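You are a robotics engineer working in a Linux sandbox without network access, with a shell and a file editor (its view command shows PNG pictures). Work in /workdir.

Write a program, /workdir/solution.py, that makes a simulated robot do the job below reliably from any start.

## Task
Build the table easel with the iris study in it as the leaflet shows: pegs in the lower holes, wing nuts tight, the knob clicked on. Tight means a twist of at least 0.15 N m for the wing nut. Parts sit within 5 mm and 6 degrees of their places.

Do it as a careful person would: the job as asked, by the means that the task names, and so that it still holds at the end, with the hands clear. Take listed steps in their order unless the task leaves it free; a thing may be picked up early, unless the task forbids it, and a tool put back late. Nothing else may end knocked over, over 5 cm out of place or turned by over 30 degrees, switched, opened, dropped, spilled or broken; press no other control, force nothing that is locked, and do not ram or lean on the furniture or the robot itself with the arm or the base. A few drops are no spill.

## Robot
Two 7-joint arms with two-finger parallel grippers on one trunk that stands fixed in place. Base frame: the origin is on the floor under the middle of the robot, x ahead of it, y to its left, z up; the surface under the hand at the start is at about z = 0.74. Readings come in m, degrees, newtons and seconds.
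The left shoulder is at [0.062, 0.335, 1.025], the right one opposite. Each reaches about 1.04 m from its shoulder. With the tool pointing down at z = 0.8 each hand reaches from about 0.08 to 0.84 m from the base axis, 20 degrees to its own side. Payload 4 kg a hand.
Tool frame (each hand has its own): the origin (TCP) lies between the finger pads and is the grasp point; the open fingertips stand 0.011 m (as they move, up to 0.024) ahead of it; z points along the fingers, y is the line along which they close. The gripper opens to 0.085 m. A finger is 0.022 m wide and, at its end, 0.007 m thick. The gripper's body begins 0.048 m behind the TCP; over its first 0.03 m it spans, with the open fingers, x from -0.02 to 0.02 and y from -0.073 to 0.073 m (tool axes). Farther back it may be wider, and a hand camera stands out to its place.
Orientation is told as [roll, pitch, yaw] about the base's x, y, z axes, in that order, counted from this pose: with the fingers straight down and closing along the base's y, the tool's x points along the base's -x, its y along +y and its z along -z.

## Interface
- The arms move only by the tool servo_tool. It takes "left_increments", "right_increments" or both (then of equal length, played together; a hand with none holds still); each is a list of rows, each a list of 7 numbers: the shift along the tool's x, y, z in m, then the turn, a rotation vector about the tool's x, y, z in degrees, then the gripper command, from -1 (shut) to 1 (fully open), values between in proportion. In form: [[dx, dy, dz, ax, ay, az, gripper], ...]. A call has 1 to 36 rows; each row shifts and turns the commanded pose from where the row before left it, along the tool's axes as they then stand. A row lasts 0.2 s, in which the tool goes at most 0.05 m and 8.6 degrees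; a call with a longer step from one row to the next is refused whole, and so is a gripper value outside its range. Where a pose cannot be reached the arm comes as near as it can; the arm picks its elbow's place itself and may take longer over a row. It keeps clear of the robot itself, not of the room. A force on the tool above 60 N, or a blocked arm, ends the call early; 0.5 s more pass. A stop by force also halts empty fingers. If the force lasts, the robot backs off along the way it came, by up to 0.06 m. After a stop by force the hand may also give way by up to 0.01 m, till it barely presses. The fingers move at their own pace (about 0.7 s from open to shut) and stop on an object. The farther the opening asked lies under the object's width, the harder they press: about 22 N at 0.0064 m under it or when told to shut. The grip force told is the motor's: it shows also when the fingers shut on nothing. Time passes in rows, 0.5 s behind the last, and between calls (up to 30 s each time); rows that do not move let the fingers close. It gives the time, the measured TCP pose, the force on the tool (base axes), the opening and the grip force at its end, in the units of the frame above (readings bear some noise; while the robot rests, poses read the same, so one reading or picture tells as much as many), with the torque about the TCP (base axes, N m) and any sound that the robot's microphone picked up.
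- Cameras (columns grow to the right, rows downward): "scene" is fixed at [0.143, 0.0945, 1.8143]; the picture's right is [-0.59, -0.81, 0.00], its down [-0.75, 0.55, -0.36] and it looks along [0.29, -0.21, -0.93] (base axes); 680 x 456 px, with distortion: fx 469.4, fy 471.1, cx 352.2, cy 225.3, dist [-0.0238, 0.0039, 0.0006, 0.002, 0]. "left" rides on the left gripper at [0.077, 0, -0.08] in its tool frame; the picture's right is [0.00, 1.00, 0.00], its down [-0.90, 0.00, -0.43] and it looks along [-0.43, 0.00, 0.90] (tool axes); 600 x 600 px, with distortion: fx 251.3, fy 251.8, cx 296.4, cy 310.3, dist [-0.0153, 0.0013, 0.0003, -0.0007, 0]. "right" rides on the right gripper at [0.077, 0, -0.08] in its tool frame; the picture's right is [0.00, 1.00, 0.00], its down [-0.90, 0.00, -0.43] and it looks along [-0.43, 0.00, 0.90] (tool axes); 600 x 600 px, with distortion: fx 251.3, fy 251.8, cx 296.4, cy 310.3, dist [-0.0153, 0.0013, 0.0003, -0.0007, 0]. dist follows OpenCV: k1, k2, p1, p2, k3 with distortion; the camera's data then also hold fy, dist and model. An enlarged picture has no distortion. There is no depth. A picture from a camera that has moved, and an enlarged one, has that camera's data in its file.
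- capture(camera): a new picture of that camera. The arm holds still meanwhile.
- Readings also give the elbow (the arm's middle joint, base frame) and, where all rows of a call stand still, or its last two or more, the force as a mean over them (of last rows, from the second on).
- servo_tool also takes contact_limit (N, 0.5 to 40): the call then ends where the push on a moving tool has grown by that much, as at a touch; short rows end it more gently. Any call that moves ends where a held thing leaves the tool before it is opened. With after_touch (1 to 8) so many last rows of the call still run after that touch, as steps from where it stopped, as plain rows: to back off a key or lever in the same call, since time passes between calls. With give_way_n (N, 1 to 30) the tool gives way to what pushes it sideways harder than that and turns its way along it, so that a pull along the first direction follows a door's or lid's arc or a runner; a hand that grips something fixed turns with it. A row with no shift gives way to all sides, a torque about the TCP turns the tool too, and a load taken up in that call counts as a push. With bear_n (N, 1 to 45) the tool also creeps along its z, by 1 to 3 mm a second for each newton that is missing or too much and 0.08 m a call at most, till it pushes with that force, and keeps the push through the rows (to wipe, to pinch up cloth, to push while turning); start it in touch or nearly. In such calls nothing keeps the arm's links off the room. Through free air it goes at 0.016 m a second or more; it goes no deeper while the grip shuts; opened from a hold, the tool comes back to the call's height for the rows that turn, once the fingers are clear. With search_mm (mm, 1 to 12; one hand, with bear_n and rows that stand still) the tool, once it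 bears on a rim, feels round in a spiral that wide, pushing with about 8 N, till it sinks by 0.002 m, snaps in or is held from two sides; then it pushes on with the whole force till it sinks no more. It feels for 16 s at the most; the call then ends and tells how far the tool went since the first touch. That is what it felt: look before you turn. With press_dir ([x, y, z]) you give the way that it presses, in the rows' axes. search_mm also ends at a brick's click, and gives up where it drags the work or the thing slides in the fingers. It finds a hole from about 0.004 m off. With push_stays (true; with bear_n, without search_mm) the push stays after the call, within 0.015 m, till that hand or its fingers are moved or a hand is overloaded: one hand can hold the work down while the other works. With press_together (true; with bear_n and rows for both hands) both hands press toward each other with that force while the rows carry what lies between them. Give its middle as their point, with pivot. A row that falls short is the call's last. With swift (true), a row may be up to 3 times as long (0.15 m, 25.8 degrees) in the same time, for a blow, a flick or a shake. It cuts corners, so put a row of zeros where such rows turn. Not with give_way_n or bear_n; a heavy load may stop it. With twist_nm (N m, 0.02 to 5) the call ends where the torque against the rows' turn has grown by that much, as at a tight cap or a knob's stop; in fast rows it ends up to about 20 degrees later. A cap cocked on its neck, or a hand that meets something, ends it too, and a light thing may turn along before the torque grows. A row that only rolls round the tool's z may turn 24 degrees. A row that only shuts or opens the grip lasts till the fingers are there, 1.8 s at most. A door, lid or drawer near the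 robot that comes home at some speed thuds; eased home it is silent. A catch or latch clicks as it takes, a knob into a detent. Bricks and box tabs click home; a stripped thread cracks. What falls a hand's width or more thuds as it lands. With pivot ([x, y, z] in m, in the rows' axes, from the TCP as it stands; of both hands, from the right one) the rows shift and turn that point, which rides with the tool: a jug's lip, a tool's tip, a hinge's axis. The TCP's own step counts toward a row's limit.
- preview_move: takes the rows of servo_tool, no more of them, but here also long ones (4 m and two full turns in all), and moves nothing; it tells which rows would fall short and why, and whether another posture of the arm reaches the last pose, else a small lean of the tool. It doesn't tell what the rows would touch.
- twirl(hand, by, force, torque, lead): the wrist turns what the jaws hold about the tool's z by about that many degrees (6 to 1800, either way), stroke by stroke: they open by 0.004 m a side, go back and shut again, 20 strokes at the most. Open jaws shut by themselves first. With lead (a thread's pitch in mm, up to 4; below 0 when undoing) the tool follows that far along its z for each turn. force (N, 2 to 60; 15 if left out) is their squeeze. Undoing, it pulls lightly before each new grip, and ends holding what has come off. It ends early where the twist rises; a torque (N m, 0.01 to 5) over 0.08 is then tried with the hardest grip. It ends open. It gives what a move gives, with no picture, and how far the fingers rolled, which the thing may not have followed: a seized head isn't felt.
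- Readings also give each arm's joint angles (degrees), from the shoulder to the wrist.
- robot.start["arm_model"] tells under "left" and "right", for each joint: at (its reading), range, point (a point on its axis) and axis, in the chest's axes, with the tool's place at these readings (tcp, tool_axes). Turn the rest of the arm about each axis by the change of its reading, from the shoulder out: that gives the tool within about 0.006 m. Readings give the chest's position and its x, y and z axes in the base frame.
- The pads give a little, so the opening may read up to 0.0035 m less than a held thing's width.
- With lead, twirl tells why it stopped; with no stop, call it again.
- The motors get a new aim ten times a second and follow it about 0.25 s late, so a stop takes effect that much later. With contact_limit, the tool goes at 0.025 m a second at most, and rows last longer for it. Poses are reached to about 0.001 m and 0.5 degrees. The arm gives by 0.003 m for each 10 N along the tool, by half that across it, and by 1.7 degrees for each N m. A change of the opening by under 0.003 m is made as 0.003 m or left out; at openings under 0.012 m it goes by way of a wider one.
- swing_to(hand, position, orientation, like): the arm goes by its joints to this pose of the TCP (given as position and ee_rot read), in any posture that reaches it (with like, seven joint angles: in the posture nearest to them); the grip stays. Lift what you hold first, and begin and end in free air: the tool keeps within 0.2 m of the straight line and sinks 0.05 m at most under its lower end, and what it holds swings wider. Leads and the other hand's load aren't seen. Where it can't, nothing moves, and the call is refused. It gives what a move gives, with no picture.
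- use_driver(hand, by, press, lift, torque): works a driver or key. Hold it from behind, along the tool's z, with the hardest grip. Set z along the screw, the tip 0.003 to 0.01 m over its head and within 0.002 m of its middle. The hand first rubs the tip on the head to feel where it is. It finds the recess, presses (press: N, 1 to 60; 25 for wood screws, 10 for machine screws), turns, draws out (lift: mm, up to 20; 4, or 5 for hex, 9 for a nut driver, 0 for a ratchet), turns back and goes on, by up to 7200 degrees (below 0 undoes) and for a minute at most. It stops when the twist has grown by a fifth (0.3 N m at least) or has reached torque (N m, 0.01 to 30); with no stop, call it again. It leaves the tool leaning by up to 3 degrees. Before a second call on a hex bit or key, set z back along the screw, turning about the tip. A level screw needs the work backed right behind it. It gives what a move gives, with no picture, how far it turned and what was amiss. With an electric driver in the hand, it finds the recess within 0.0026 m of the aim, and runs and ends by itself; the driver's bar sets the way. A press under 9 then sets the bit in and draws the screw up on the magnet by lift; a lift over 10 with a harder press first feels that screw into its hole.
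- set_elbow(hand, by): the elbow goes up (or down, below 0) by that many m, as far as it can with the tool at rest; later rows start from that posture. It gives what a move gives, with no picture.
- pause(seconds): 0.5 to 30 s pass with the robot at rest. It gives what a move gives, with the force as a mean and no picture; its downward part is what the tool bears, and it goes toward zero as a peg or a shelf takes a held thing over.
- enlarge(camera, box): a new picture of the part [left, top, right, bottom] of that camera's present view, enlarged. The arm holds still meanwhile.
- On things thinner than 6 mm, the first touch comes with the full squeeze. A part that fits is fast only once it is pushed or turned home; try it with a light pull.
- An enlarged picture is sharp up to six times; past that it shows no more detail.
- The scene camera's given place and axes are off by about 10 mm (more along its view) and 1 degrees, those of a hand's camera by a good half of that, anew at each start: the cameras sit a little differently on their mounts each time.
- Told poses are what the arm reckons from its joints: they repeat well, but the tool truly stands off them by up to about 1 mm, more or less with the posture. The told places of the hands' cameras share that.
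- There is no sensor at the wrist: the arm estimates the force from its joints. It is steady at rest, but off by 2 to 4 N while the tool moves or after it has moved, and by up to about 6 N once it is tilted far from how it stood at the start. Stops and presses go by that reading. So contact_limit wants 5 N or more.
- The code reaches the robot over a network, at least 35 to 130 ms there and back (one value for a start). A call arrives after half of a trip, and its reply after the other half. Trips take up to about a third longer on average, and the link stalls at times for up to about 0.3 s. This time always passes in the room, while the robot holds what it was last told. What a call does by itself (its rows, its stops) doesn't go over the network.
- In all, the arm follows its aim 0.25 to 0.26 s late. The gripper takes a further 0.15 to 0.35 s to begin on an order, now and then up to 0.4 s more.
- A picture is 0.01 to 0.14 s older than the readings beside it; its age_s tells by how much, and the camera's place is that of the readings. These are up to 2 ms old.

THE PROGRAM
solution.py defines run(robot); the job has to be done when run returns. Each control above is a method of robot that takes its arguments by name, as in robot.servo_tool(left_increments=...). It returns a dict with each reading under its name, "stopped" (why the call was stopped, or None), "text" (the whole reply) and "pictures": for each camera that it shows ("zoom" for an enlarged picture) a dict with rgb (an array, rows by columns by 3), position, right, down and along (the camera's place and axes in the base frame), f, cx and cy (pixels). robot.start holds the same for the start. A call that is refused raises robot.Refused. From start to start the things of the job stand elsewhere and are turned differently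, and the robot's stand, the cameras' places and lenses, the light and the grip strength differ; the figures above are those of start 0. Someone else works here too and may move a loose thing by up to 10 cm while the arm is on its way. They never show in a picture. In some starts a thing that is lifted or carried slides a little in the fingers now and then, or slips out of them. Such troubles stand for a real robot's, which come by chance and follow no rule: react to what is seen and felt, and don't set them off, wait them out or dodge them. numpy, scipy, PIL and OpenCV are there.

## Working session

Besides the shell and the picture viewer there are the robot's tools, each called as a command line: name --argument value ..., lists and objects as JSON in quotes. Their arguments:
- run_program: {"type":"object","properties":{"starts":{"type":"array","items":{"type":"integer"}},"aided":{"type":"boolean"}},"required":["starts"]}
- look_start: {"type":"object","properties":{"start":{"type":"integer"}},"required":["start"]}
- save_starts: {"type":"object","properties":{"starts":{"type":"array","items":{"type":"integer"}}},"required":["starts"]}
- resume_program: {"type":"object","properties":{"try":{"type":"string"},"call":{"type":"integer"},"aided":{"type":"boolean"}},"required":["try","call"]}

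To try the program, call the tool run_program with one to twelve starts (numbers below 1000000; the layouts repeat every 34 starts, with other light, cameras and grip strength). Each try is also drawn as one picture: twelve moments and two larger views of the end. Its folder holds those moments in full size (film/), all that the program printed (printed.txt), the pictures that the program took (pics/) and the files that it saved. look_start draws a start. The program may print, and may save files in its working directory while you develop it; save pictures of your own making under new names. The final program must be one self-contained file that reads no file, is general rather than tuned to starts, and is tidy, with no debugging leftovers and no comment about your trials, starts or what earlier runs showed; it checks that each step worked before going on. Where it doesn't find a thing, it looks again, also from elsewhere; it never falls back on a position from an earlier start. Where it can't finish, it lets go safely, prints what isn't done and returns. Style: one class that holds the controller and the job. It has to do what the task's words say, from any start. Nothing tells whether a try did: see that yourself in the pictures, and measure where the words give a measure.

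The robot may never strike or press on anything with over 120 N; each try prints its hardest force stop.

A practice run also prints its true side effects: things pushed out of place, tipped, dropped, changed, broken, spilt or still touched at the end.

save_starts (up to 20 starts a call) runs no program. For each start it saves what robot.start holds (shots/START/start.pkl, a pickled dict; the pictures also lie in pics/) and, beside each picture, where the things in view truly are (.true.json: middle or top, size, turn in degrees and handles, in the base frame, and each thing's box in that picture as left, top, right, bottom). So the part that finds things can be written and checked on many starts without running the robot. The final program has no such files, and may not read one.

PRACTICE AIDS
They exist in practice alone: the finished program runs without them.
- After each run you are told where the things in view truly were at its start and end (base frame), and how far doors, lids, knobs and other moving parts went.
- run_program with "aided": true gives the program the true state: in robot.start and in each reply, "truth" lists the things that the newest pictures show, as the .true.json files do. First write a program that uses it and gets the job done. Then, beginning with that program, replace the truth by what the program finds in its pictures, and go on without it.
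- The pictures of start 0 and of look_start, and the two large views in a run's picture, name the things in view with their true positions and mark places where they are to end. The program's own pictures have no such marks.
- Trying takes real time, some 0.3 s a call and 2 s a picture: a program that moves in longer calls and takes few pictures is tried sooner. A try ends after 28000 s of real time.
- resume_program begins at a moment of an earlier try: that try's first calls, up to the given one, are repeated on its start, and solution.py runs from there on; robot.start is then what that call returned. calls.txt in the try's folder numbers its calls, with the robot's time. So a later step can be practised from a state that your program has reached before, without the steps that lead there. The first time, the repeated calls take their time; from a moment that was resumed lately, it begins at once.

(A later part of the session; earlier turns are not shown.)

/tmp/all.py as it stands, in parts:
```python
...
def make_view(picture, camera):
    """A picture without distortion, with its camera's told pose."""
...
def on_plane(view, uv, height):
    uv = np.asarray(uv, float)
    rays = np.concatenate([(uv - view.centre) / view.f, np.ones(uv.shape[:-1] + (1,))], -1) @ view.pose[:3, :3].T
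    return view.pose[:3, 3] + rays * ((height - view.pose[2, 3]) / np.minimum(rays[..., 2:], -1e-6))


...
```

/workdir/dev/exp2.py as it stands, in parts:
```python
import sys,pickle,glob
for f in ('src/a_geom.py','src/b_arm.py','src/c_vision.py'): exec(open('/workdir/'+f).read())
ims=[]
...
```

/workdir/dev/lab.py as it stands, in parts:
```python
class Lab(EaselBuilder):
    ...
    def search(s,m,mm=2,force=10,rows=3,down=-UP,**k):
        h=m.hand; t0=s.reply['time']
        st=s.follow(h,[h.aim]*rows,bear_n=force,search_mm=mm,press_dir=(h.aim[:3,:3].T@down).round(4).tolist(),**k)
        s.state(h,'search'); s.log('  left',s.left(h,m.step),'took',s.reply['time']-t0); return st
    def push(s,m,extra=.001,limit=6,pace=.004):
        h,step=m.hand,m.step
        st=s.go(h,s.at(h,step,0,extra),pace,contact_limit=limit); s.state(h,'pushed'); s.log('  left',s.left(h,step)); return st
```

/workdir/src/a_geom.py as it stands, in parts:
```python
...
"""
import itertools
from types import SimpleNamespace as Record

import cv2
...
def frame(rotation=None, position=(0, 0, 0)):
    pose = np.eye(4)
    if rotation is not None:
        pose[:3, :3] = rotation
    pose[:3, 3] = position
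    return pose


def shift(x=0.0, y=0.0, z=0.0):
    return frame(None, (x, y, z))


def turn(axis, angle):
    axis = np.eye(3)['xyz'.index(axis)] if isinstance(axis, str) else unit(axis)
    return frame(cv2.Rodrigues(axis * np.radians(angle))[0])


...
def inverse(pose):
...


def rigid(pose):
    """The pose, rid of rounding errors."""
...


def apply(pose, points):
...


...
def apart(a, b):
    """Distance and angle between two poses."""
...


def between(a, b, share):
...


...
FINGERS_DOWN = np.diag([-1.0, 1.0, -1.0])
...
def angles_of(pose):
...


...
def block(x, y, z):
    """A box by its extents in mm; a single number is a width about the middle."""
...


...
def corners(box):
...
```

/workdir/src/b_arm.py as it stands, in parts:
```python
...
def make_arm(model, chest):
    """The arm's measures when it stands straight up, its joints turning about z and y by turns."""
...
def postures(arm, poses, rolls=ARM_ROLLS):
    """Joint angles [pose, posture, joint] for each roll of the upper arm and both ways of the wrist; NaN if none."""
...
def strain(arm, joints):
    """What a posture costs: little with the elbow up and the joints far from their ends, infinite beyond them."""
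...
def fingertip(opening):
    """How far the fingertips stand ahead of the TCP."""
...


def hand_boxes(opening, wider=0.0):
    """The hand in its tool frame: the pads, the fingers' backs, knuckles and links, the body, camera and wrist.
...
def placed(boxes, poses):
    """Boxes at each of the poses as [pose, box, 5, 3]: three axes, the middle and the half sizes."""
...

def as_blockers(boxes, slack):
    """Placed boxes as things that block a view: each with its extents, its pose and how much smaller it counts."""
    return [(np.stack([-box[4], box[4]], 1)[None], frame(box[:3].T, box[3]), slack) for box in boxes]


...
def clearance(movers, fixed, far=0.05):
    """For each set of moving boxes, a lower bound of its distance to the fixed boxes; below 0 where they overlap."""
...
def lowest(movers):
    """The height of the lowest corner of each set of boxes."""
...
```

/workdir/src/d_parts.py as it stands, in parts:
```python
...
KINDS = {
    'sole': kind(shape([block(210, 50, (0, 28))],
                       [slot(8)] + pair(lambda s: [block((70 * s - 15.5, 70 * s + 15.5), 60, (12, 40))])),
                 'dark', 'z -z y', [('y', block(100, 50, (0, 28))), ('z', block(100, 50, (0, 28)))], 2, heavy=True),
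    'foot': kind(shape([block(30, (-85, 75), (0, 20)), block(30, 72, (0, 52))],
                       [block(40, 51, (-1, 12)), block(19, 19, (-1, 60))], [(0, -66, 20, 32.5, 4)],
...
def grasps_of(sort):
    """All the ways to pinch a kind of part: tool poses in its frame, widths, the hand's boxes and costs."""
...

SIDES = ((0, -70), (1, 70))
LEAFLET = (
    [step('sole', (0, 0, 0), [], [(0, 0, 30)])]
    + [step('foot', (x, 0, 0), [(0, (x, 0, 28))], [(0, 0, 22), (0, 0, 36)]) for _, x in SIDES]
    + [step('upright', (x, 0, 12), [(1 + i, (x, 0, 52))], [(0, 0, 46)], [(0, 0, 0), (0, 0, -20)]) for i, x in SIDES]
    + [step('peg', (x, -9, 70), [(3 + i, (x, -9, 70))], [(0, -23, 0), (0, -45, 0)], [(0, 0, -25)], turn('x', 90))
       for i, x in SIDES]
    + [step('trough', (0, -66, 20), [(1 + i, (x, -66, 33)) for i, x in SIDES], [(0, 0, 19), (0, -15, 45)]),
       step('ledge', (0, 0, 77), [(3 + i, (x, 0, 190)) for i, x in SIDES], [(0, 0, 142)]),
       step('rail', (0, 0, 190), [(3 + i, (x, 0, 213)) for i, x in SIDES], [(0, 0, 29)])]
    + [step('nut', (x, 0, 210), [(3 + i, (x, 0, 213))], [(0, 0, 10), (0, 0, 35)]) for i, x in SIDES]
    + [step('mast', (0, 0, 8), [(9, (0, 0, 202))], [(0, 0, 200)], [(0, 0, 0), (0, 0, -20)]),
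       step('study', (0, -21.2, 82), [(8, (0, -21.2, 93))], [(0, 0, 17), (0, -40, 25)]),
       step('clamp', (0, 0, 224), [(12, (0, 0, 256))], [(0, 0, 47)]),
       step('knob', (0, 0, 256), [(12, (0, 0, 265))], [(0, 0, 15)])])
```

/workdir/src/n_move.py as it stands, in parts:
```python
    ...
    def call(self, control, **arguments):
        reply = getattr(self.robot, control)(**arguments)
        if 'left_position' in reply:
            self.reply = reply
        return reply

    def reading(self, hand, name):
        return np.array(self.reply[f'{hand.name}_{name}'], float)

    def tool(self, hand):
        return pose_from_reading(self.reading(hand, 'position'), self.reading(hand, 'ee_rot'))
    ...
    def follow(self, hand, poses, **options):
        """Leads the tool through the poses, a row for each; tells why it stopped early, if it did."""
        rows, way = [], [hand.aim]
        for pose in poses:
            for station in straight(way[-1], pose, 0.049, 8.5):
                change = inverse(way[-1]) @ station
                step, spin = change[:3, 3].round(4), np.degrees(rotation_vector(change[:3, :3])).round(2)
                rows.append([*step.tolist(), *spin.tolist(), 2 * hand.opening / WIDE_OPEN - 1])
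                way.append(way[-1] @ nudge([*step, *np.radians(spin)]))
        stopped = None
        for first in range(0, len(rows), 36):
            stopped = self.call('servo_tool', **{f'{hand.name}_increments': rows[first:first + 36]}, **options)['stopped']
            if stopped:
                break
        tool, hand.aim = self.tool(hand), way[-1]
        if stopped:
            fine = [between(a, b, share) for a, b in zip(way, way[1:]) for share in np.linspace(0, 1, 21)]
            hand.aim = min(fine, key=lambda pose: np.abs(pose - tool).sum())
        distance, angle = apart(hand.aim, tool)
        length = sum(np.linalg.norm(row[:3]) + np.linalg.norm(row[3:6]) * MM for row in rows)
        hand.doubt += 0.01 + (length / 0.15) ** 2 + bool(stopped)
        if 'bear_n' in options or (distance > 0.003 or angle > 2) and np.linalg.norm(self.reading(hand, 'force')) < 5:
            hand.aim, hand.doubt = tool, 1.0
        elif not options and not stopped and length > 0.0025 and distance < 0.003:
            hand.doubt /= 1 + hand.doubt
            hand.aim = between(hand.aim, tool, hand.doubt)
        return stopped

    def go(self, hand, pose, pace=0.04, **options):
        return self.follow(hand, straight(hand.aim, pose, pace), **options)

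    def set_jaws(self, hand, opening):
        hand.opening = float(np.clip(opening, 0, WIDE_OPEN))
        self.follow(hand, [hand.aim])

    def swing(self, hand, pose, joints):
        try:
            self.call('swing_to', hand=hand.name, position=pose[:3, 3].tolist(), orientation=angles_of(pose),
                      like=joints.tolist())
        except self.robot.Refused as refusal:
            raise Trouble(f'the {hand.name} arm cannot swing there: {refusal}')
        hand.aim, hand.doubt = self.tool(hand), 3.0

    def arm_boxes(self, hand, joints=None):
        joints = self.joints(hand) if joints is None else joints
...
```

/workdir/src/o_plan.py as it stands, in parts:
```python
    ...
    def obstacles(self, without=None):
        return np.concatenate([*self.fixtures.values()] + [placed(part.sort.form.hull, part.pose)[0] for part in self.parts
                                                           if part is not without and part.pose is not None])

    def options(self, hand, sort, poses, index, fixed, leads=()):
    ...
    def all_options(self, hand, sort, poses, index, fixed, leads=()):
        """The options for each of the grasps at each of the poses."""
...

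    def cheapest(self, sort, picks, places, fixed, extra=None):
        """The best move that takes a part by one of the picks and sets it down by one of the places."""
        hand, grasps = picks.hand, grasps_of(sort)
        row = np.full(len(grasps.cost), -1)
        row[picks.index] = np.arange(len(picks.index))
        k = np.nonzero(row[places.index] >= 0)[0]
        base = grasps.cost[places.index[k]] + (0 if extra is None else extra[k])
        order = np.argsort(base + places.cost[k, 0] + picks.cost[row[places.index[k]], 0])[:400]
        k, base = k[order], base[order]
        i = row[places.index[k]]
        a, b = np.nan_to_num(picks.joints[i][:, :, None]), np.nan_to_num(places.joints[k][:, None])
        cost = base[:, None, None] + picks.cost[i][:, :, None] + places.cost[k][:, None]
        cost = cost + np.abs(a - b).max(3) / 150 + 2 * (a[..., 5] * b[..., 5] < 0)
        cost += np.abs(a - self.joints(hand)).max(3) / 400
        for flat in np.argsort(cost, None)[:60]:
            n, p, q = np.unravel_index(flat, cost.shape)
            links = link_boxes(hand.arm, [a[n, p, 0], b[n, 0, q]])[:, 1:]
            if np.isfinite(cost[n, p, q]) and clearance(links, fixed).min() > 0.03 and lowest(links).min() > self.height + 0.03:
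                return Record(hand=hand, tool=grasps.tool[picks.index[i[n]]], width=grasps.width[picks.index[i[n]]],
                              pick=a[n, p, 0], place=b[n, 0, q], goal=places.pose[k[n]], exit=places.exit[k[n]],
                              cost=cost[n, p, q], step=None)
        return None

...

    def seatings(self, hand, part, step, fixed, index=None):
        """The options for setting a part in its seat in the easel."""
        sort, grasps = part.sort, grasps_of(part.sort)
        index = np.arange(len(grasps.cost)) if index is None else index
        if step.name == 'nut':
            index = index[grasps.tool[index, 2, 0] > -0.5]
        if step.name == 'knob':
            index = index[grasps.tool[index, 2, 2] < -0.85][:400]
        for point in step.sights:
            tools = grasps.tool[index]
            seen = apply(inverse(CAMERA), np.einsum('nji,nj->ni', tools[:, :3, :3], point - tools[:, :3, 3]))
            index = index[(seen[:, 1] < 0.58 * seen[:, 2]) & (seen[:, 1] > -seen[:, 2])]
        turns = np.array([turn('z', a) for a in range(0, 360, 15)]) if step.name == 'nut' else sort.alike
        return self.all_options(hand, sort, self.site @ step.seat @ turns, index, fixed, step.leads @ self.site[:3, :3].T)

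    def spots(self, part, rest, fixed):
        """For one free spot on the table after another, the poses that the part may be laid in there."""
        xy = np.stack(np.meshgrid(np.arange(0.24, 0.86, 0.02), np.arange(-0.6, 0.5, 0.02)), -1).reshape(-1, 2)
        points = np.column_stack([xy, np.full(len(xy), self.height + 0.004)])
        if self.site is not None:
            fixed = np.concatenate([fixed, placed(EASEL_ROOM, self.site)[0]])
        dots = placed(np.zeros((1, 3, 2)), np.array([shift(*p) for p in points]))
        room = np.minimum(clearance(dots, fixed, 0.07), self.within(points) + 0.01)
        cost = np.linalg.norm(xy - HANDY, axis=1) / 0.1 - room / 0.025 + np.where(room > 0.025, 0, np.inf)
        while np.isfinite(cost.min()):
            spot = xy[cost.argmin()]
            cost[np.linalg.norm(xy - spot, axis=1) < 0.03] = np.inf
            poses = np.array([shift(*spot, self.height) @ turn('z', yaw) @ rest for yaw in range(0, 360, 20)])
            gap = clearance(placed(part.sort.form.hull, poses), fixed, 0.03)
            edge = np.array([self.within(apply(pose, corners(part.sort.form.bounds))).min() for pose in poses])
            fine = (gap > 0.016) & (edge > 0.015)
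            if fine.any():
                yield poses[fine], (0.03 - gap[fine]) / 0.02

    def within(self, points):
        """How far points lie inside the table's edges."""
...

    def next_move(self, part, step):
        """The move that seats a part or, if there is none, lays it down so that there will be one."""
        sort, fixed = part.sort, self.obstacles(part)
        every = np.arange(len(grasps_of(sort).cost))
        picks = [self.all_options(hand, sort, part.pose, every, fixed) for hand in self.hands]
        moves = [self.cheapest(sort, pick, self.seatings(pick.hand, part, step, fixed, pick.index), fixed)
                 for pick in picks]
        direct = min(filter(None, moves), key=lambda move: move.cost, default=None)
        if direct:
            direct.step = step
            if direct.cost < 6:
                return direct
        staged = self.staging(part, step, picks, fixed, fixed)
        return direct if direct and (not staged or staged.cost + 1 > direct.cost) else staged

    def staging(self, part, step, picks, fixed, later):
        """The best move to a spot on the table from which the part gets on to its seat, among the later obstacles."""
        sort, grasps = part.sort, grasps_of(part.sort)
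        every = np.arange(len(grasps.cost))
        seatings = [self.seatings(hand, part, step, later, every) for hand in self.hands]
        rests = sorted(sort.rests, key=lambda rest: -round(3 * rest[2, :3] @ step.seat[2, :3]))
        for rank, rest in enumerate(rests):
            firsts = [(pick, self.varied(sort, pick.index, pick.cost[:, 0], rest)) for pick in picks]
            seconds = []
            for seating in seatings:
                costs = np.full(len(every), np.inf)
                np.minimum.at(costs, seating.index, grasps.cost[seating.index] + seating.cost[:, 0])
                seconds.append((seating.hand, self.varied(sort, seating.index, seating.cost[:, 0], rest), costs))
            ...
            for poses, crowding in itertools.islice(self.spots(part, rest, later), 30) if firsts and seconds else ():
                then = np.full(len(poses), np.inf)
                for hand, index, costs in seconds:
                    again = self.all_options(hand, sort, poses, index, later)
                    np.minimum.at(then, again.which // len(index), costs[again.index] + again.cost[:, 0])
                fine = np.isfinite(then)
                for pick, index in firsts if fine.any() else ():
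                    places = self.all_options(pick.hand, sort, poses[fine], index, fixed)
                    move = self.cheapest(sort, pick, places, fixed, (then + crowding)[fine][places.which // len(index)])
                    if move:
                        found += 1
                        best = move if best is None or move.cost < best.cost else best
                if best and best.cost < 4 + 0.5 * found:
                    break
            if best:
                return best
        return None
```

```bash
cd /workdir; python3 - <<'E'
p='src/d_parts.py'; s=open(p).read()
s=s.replace("""            step('sole', (0, 0, 0), [], [(0, 0, 30)])]""","")
old=s[s.index("SIDES = "):]
new='''SIDES = ((0, -70), (1, 70))
LEAFLET = (
    [step('sole', (0, 0, 0), [], [(0, 0, 70)])]
    + [step('foot', (x, 0, 0), [(0, (x, 0, 28))], [(0, 0, 22), (0, 0, 50)]) for _, x in SIDES]
    + [step('upright', (x, 0, 12), [(1 + i, (x, 0, 52))], [(0, 0, 46), (0, 0, 66)], [(0, 0, 0), (0, 0, -20)])
       for i, x in SIDES]
    + [step('peg', (x, -9, 70), [(3 + i, (x, -9, 70))], [(0, -23, 0), (0, -45, 0)], [(0, 0, -25)], turn('x', 90))
       for i, x in SIDES]
    + [step('trough', (0, -66, 20), [(1 + i, (x, -66, 33)) for i, x in SIDES], [(0, 0, 19), (0, -15, 45)]),
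       step('ledge', (0, 0, 77), [(3 + i, (x, 0, 190)) for i, x in SIDES], [(0, 0, 142), (0, 0, 162)]),
       step('rail', (0, 0, 190), [(3 + i, (x, 0, 213)) for i, x in SIDES], [(0, 0, 29), (0, 0, 49)])]
    + [step('nut', (x, 0, 207.8), [(3 + i, (x, 0, 213))], [(0, 0, 12), (0, 0, 35)]) for i, x in SIDES]
    + [step('mast', (0, 0, 8), [(9, (0, 0, 202))], [(0, 0, 200), (0, 0, 220)], [(0, 0, 0), (0, 0, -20)]),
       step('study', (0, -21.2, 82), [(8, (0, -21.2, 93))], [(0, 0, 17), (0, -40, 35)]),
       step('clamp', (0, 0, 224), [(12, (0, 0, 256))], [(0, 0, 47), (0, 0, 67)]),
       step('knob', (0, 0, 256), [(12, (0, 0, 265))], [(0, 0, 15), (0, 0, 35)])])
STUDY = 13

# How far a part may be off its seat: along x, y and z in mm, and about them in degrees.
PLAY = {'sole': (1.5, 1.5, 0.8, 0.15, 0.15, 0.6), 'foot': (0.35, 0.35, 0.05, 0, 0, 0.5),
        'upright': (0.5, 0.5, 0.1, 0.4, 0.4, 1.5), 'peg': (1, 1, 1, 0, 0, 0), 'trough': (0.7, 0.7, 0.2, 0, 0, 0.4),
        'ledge': (1, 1, 0.5, 0.7, 0.4, 0.5), 'rail': (1.5, 1.5, 0.2, 0.3, 0.2, 0.6), 'nut': (1, 1, 0.5, 0, 0, 5),
        'mast': (0.5, 0.5, 0.1, 0.3, 0.3, 2), 'study': (3, 0.6, 0.5, 1, 0.3, 0.6), 'clamp': (1.5, 1.5, 1, 2, 1, 1.5),
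        'knob': (1.5, 1.5, 1, 0, 0, 0)}
'''
s=s.replace(old,new); open(p,'w').write(s)

p='src/b_arm.py'; s=open(p).read()
s=s.replace('''def as_blockers(''','''def hull_at(sort, pose):
    return placed(sort.form.hull, pose)[0]


def as_blockers(''')
open(p,'w').write(s)

p='src/n_move.py'; s=open(p).read()
s=s.replace('''        reply = getattr(self.robot, control)(**arguments)
        if 'left_position' in reply:
            self.reply = reply
        return reply
''','''        try:
            reply = getattr(self.robot, control)(**arguments)
        except self.robot.Refused as refusal:
            raise Trouble(f'{control} was refused: {refusal}')
        if 'left_position' in reply:
            self.reply = reply
        self.clicked |= bool(re.search('heard:.*(snap|click)', reply['text']))
        return reply
''')
s=s.replace('''            hand.aim = between(hand.aim, tool, hand.doubt)
        return stopped
''','''            hand.aim = between(hand.aim, tool, hand.doubt)
        self.feel_load(hand)
        return stopped

    def feel_load(self, hand):
        """Makes sure that the fingers still hold what they took."""
        opening = self.reading(hand, 'opening')
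        if hand.load is not None and opening < hand.width - 0.004:
            part, part.pose = hand.load, self.tool(hand) @ hand.hold
            if opening > 0.001:
                opening = self.call('pause', seconds=1.0)[f'{hand.name}_opening']
            if opening > 0.001:
                hand.width = float(opening)
                raise Trouble(f'the {part.name} has tipped in the fingers')
            hand.load = None
            self.lose(part)
            raise Trouble(f'the {part.name} slipped out of the fingers')
''')
s=s.replace("part, part.pose = hand.load, self.tool(hand) @ hand.hold\n","part = hand.load\n            part.pose = self.tool(hand) @ hand.hold\n")
s=s.replace('''    def set_jaws(self, hand, opening):
''','''    def push(self, hand, pose):
        """Moves gently toward a pose till something is firmly in the way; tells how far short the tool stays."""
        left = np.inf
        for _ in range(5):
            stopped = self.go(hand, pose, 0.005, contact_limit=TOUCH)
            before, left = left, apart(self.tool(hand), pose)[0]
            if not stopped or left < 0.0025 or before - left < 0.001:
                break
        return left

    def twist(self, hand, rows, **options):
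        """Rolls the tool about its z and works the jaws; each row is an angle and an opening."""
        increments = [[0, 0, 0, 0, 0, float(angle), 2 * opening / WIDE_OPEN - 1] for angle, opening in rows]
        stopped = self.call('servo_tool', **{f'{hand.name}_increments': increments}, **options)['stopped']
        hand.aim = self.tool(hand) if stopped else hand.aim @ turn('z', sum(angle for angle, _ in rows))
        hand.opening = rows[-1][1]
        return stopped

    def set_jaws(self, hand, opening):
''')
s=s.replace('''        try:
            self.call('swing_to', hand=hand.name, position=pose[:3, 3].tolist(), orientation=angles_of(pose),
                      like=joints.tolist())
        except self.robot.Refused as refusal:
            raise Trouble(f'the {hand.name} arm cannot swing there: {refusal}')
        hand.aim, hand.doubt = self.tool(hand), 3.0
''','''        self.call('swing_to', hand=hand.name, position=pose[:3, 3].tolist(), orientation=angles_of(pose),
                  like=joints.tolist())
        hand.aim, hand.doubt = self.tool(hand), 3.0
        self.feel_load(hand)
''')
s=s.replace("if 'bear_n' in options or (distance > 0.003 or angle > 2) and np","if (distance > 0.003 or angle > 2) and np")
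open(p,'w').write(s)

p='src/a_geom.py'; s=open(p).read()
s=s.replace("import itertools\n","import itertools\nimport re\n"); open(p,'w').write(s)
E
grep -h -o "heard[^']*" runs/038_start0/printed.txt | head -3; grep -n "heard" runs/038_start0/printed.txt | cut -c1-300 | head
cat > src/m_class.py <<'E'


# ---------------------------------------------------------------- the job

class Trouble(Exception):
    """A step went amiss and has to be thought out anew."""


WIDE_OPEN = 0.085
LIFT = 0.07
FLOOR_ROOM = 0.0007
TOUCH = 6.0
HANDY = np.array([0.47, -0.05])
CAMERA = frame(Rotation.from_matrix([[0, -0.902, -0.431], [1, 0, 0], [0, -0.431, 0.902]]).as_matrix(), (0.077, 0, -0.08))
EASEL_ROOM = np.array([block(214, 54, (0, 28)), block(180, (-88, 78), (0, 52))])
RACK = block(72, 52, (-6, 13))
RACK_FLOOR = 0.006
CHEST = block((-150, 155), 920, (780, 905))

# The pads turn a wing nut as paddles, one on each wing; their squeeze times 0.055 m is the twist.
PADDLE_OPENING = 0.017
CLEAR_OF_WINGS = 0.044
PADDLE_HEIGHT = 0.2045
TIGHT_SQUEEZE = 4.8
TIGHT_HEIGHT = 0.202
KNOB_TOP = 0.273


class EaselBuilder:
    """Drives the robot and builds the easel.

    parts lists the parts in the order of the leaflet; the first so many that are done stand in
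    the easel, whose frame is the site. A part that has to be looked for has no pose.
    """

    def __init__(self, robot):
        self.robot, self.reply = robot, robot.start
        chest = np.array(robot.start['chest position'])
        self.hands = [Record(name=name, arm=make_arm(robot.start['arm_model'][name], chest), opening=WIDE_OPEN,
                             load=None, hold=None, width=0.0, origin=None, escape=[], mount=np.eye(4), doubt=1.0,
                             pictures=0) for name in ('left', 'right')]
        for hand in self.hands:
            hand.aim = self.tool(hand)
            hand.lens = make_view(robot.start['pictures'][hand.name], hand.name)
            hand.camera = inverse(hand.aim) @ hand.lens.told
        self.scene = make_view(robot.start['pictures']['scene'], 'scene')
        self.scene_mount = np.eye(4)
        self.height = 0.74
        self.middle = on_plane(self.scene, self.scene.centre, self.height)
        self.fixtures = {'chest': placed(CHEST[None], np.eye(4))[0]}
        self.table = self.site = self.reserved = self.cover = None
        self.parts = [Record(name=step.name, sort=KINDS[step.name], pose=None, last=self.middle, shunned=[],
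                             layings=0, fast=step.name not in ('nut', 'knob')) for step in LEAFLET]
        self.done = 0
        self.clicked = False
        self.random = np.random.default_rng(1)

    def built(self):
        return self.parts[:self.done]

    def loose(self):
        return [part for part in self.parts[self.done:] if part.pose is not None]

    def missing(self):
        return [part for part in self.parts if part.pose is None]

    def number(self, part):
        return next(i for i, each in enumerate(self.parts) if each is part)

    @staticmethod
    def centre(part):
        return apply(part.pose, part.sort.form.middle)

    def lose(self, part):
        part.last, part.pose, part.layings = self.centre(part), None, 0
E
python3 - <<'E'
p='/workdir/src/o_plan.py'; s=open(p).read()
s=s.replace('''        return np.concatenate([*self.fixtures.values()] + [placed(part.sort.form.hull, part.pose)[0] for part in self.parts
                                                           if part is not without and part.pose is not None])
''','''        return np.concatenate([*self.fixtures.values()] + [hull_at(part.sort, part.pose) for part in self.parts
                                                           if part is not without and part.pose is not None])

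    def standing(self, number):
        """The obstacles that cannot be cleared away when the step of this number is due."""
        boxes = [*self.fixtures.values()] + [hull_at(KINDS[step.name], self.site @ step.seat) for step in LEAFLET[:number]]
        study = self.parts[STUDY]
        return np.concatenate(boxes + ([hull_at(study.sort, study.pose)] if number < STUDY and study.pose is not None else []))
''')
s=s.replace('''    def cheapest(self, sort, picks, places, fixed, extra=None):
        """The best move that takes a part by one of the picks and sets it down by one of the places."""
        hand, grasps = picks.hand, grasps_of(sort)
''','''    def picks(self, part, fixed):
        """For each hand, the options for taking a part from where it lies; those like a grasp that failed cost more."""
        grasps = grasps_of(part.sort)
        found = [self.all_options(hand, part.sort, part.pose, np.arange(len(grasps.cost)), fixed) for hand in self.hands]
        for picks, (hand, tool) in itertools.product(found, part.shunned):
            unlike = (grasps.tool[picks.index] - tool)[:, :3] / (0.5, 0.5, 0.5, 0.025)
            picks.cost += (3 if hand is picks.hand else 1) * np.exp(-(unlike ** 2).sum((1, 2)))[:, None]
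        return found

    def cheapest(self, part, picks, places, fixed, extra=None):
        """The best move that takes a part by one of the picks and sets it down by one of the places."""
        hand, grasps = picks.hand, grasps_of(part.sort)
''')
s=s.replace('''                return Record(hand=hand, tool=grasps.tool[picks.index[i[n]]], width=grasps.width[picks.index[i[n]]],
                              pick=a[n, p, 0], place=b[n, 0, q], goal=places.pose[k[n]], exit=places.exit[k[n]],
                              cost=cost[n, p, q], step=None)''','''                grasp = picks.index[i[n]]
                return Record(part=part, hand=hand, tool=grasps.tool[grasp], width=grasps.width[grasp], pick=a[n, p, 0],
                              place=b[n, 0, q], goal=places.pose[k[n]], exit=places.exit[k[n]], cost=cost[n, p, q],
                              step=None)''')
s=s.replace('''    def seatings(self, hand, part, step, fixed, index=None):
        """The options for setting a part in its seat in the easel."""
        sort, grasps = part.sort, grasps_of(part.sort)
''','''    def seatings(self, hand, step, fixed, index=None):
        """The options for setting a step's part in its seat in the easel."""
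        sort, grasps = KINDS[step.name], grasps_of(KINDS[step.name])
''')
s=s.replace("np.arange(0.24, 0.86, 0.02)","np.arange(0.24, 0.9, 0.02)")
s=s.replace('''        if self.site is not None:
            fixed = np.concatenate([fixed, placed(EASEL_ROOM, self.site)[0]])
''','''        fixed = np.concatenate([fixed, self.reserved])
''')
old=s[s.index("    def next_move"):s.index("    def staging")]
new='''    def direct_move(self, part, step, picks, fixed):
        """The best move that takes a part straight to its seat."""
        moves = [self.cheapest(part, pick, self.seatings(pick.hand, step, fixed, pick.index), fixed) for pick in picks]
        move = min(filter(None, moves), key=lambda move: move.cost, default=None)
        if move:
            move.step, move.turn = step, rigid(inverse(self.site @ step.seat) @ move.goal)
        return move

    def next_move(self, part, step):
        """The move that seats a part or, if there is no good one, lays it down so that there will be one."""
        fixed = self.obstacles(part)
        picks = self.picks(part, fixed)
        direct = self.direct_move(part, step, picks, fixed)
        if step.name == 'study' or direct and direct.cost < 6 + 3 * part.layings:
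            return direct
        staged = self.staging(part, step, picks, fixed, fixed)
        return direct if direct and (not staged or staged.cost + 1 > direct.cost) else staged

    def clearing(self, part):
        """The move that lays a part aside for later."""
        fixed, number = self.obstacles(part), self.last_use(part)
        later = np.concatenate([fixed, self.standing(number)])
        return None if number == STUDY else self.staging(part, LEAFLET[number], self.picks(part, fixed), fixed, later)

    @staticmethod
    def last_use(part):
        return max(number for number, step in enumerate(LEAFLET) if step.name == part.name)

'''
s=s.replace(old,new)
s=s.replace("seatings = [self.seatings(hand, part, step, later, every) for hand in self.hands]","seatings = [self.seatings(hand, step, later, every) for hand in self.hands]")
s=s.replace("move = self.cheapest(sort, pick, places,","move = self.cheapest(part, pick, places,")
s+='''
    def is_hemmed_in(self, part):
        """Whether a loose part lies where the easel is to stand, or so near that it could not be taken later."""
        gap = clearance(hull_at(part.sort, part.pose)[None], placed(EASEL_ROOM, self.site)[0], 0.12)[0]
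        if gap < 0.006 or gap >= 0.12:
            return gap < 0.006
        grasps, later = grasps_of(part.sort), self.standing(self.last_use(part))
        good = np.nonzero(grasps.cost < 1.5)[0]
        return not any((self.all_options(hand, part.sort, part.pose, good, later).cost[:, 0] < 3).any() for hand in self.hands)

    def plan(self):
        """The next move: one that makes room where room is needed, else one that brings the step's part on."""
        step = LEAFLET[self.done]
        hemmed = sorted(filter(self.is_hemmed_in, self.loose()), key=lambda part: part.name != step.name)
        own = [part for part in hemmed[:1] if part.name == step.name]
        move = next(filter(None, (self.clearing(part) for part in hemmed[len(own):] if part.layings < 3)), None)
        if move:
            return move
        twins = [part for part in self.loose() if part.name == step.name]
        moves = [move for move in (self.next_move(part, step) for part in twins) if move]
        if moves:
            return min(moves, key=lambda move: move.cost + 2 * (move.step is None) - 9 * any(move.part is p for p in own))
        crowded = [hull_at(part.sort, part.pose) for part in twins] + [hull_at(KINDS[step.name], self.site @ step.seat)]
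        self.reserved = np.concatenate([self.reserved, *(boxes + np.eye(5)[4, :, None] * 0.04 for boxes in crowded)])
        near = [(clearance(hull_at(part.sort, part.pose)[None], np.concatenate(crowded), 0.15)[0], i, part)
                for i, part in enumerate(self.loose()) if part.name != step.name and part.layings < 2]
        move = next(filter(None, (self.clearing(part) for gap, _, part in sorted(near) if gap < 0.15)), None)
        if move is None:
            raise Trouble(f'there is no way to bring the {step.name} to its seat')
        return move

    # ------------------------------------------------------------ choosing the site

    def from_above(self, point, headings, fixed, opening, wrist=(-180, 180)):
        """The best hand, pose and posture for having the fingertips straight down on a point; None if there is none."""
        poses = np.array([shift(*point) @ turn('z', yaw) @ frame(FINGERS_DOWN) @ shift(0, 0, -fingertip(0.01))
                          for yaw in headings])
        blocked = clearance(placed(hand_boxes(opening)[2:], poses), fixed) < 0.002
        best = Record(cost=np.inf)
        for hand in self.hands:
            joints = postures(hand.arm, shift(0, 0, 0.025) @ poses)
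            cost = strain(hand.arm, joints) + np.abs(np.nan_to_num(joints) - self.joints(hand)).max(2) / 200
            cost[blocked[:, None] | (joints[..., 6] < wrist[0]) | (joints[..., 6] > wrist[1])] = np.inf
            i, k = np.unravel_index(cost.argmin(), cost.shape)
            if cost[i, k] < best.cost:
                best = Record(cost=cost[i, k], hand=hand, pose=poses[i], joints=joints[i, k])
        return best if np.isfinite(best.cost) else None

    def rehearse(self, budget):
        """What building at the site would cost, as far as the budget goes, and the boxes that the hands would need."""
        total, zones = 0.0, [placed(EASEL_ROOM, self.site)[0]]
        for number in (15, 10, 11, STUDY, 8, 5, 6, 12, 7, 14, 9, 3, 4, 1, 2):
            step, fixed = LEAFLET[number], self.standing(number)
            grasps, part = grasps_of(KINDS[step.name]), self.parts[number]
            if number == STUDY and part.pose is not None:
                move = self.direct_move(part, step, self.picks(part, fixed), fixed)
                total += 0.3 * move.cost if move else 30
                continue
            good = np.nonzero(grasps.cost < 1.6)[0]
            seatings = [self.seatings(hand, step, fixed, good[::1 + len(good) // 1300 * 2]) for hand in self.hands]
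            costs = np.concatenate([grasps.cost[each.index] + each.cost[:, 0] for each in seatings])
            total += 0.3 * np.sort(costs)[:6].mean() if len(costs) else 30
            if len(costs):
                index, pose = (np.concatenate([getattr(each, field) for each in seatings])[costs.argmin()]
                               for field in ('index', 'pose'))
                zones.append(placed(grasps.boxes[index], pose @ grasps.tool[index])[0])
            if not part.fast:
                point = apply(self.site, (step.seat[0, 3], 0, KNOB_TOP if step.name == 'knob' else PADDLE_HEIGHT))
                stand = self.from_above(point, range(0, 360, 45), fixed, CLEAR_OF_WINGS)
                total += 0.5 * stand.cost if stand else 30
            if total > budget:
                break
        zones = np.concatenate(zones)
        return total, zones[lowest(zones[:, None]) < self.height + 0.06]

    def sites(self):
        """Yields the places where the easel might stand, each with the cost of getting the sole there and making room."""
        sole = self.parts[0]
        others = [hull_at(part.sort, part.pose) for part in self.loose() if part is not sole]

        def in_the_way(poses):
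            return sum(clearance(placed(EASEL_ROOM, poses), boxes, 0.01) < 0.006 for boxes in others)

        for pose in sole.pose @ sole.sort.alike if sole.pose[2, 2] > 0.9 else ():
            yield pose, 0.8 * in_the_way(pose)[0]
        poses = np.array([shift(x, y, self.height) @ turn('z', yaw) for x in np.arange(0.36, 0.64, 0.025)
                          for y in np.arange(-0.45, 0.25, 0.025) for yaw in range(-180, 1, 15)])
        poses = poses[[self.within(apply(pose, corners(block(214, (-88, 78), 0)))).min() > 0.03 for pose in poses]]
        self.site = poses[0]
        room = clearance(placed(EASEL_ROOM, poses), self.standing(0), 0.12)
        effort = 2.5 + 0.8 * in_the_way(poses)
        promise = effort + np.linalg.norm(poses[:, :2, 3] - HANDY, axis=1) / 0.12 - room / 0.05 - poses[:, 0, 1]
        promise[room < 0.03] = np.inf
        for _ in range(8):
            if np.isfinite(promise.min()):
                best = promise.argmin()
                yield poses[best], effort[best]
                promise[np.abs((poses - poses[best]) / (0.6, 0.6, 0.6, 0.06)).max((1, 2)) < 1] = np.inf

    def choose_site(self):
        """Settles where the easel will stand: where the sole lies, unless another place is worth the work."""
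        best = Record(cost=np.inf)
        for self.site, effort in self.sites():
            cost, zones = self.rehearse(best.cost - effort)
            if cost + effort < best.cost:
                best = Record(cost=cost + effort, site=self.site, zones=zones)
        self.site, self.reserved, sole = best.site, best.zones, self.parts[0]
        if min(np.abs(self.site - pose).max() for pose in sole.pose @ sole.sort.alike) < 1e-6:
            sole.pose, self.done = self.site, 1
'''
open(p,'w').write(s)
E
```

```text
heard: snap
15:[790] step pos [ 487.3 -123.7 1036.2] F [-1.9 -2.1 14.5] T [ 0.05 -0.13  0.16] open 0.0 12.0 ['heard: snap']
```

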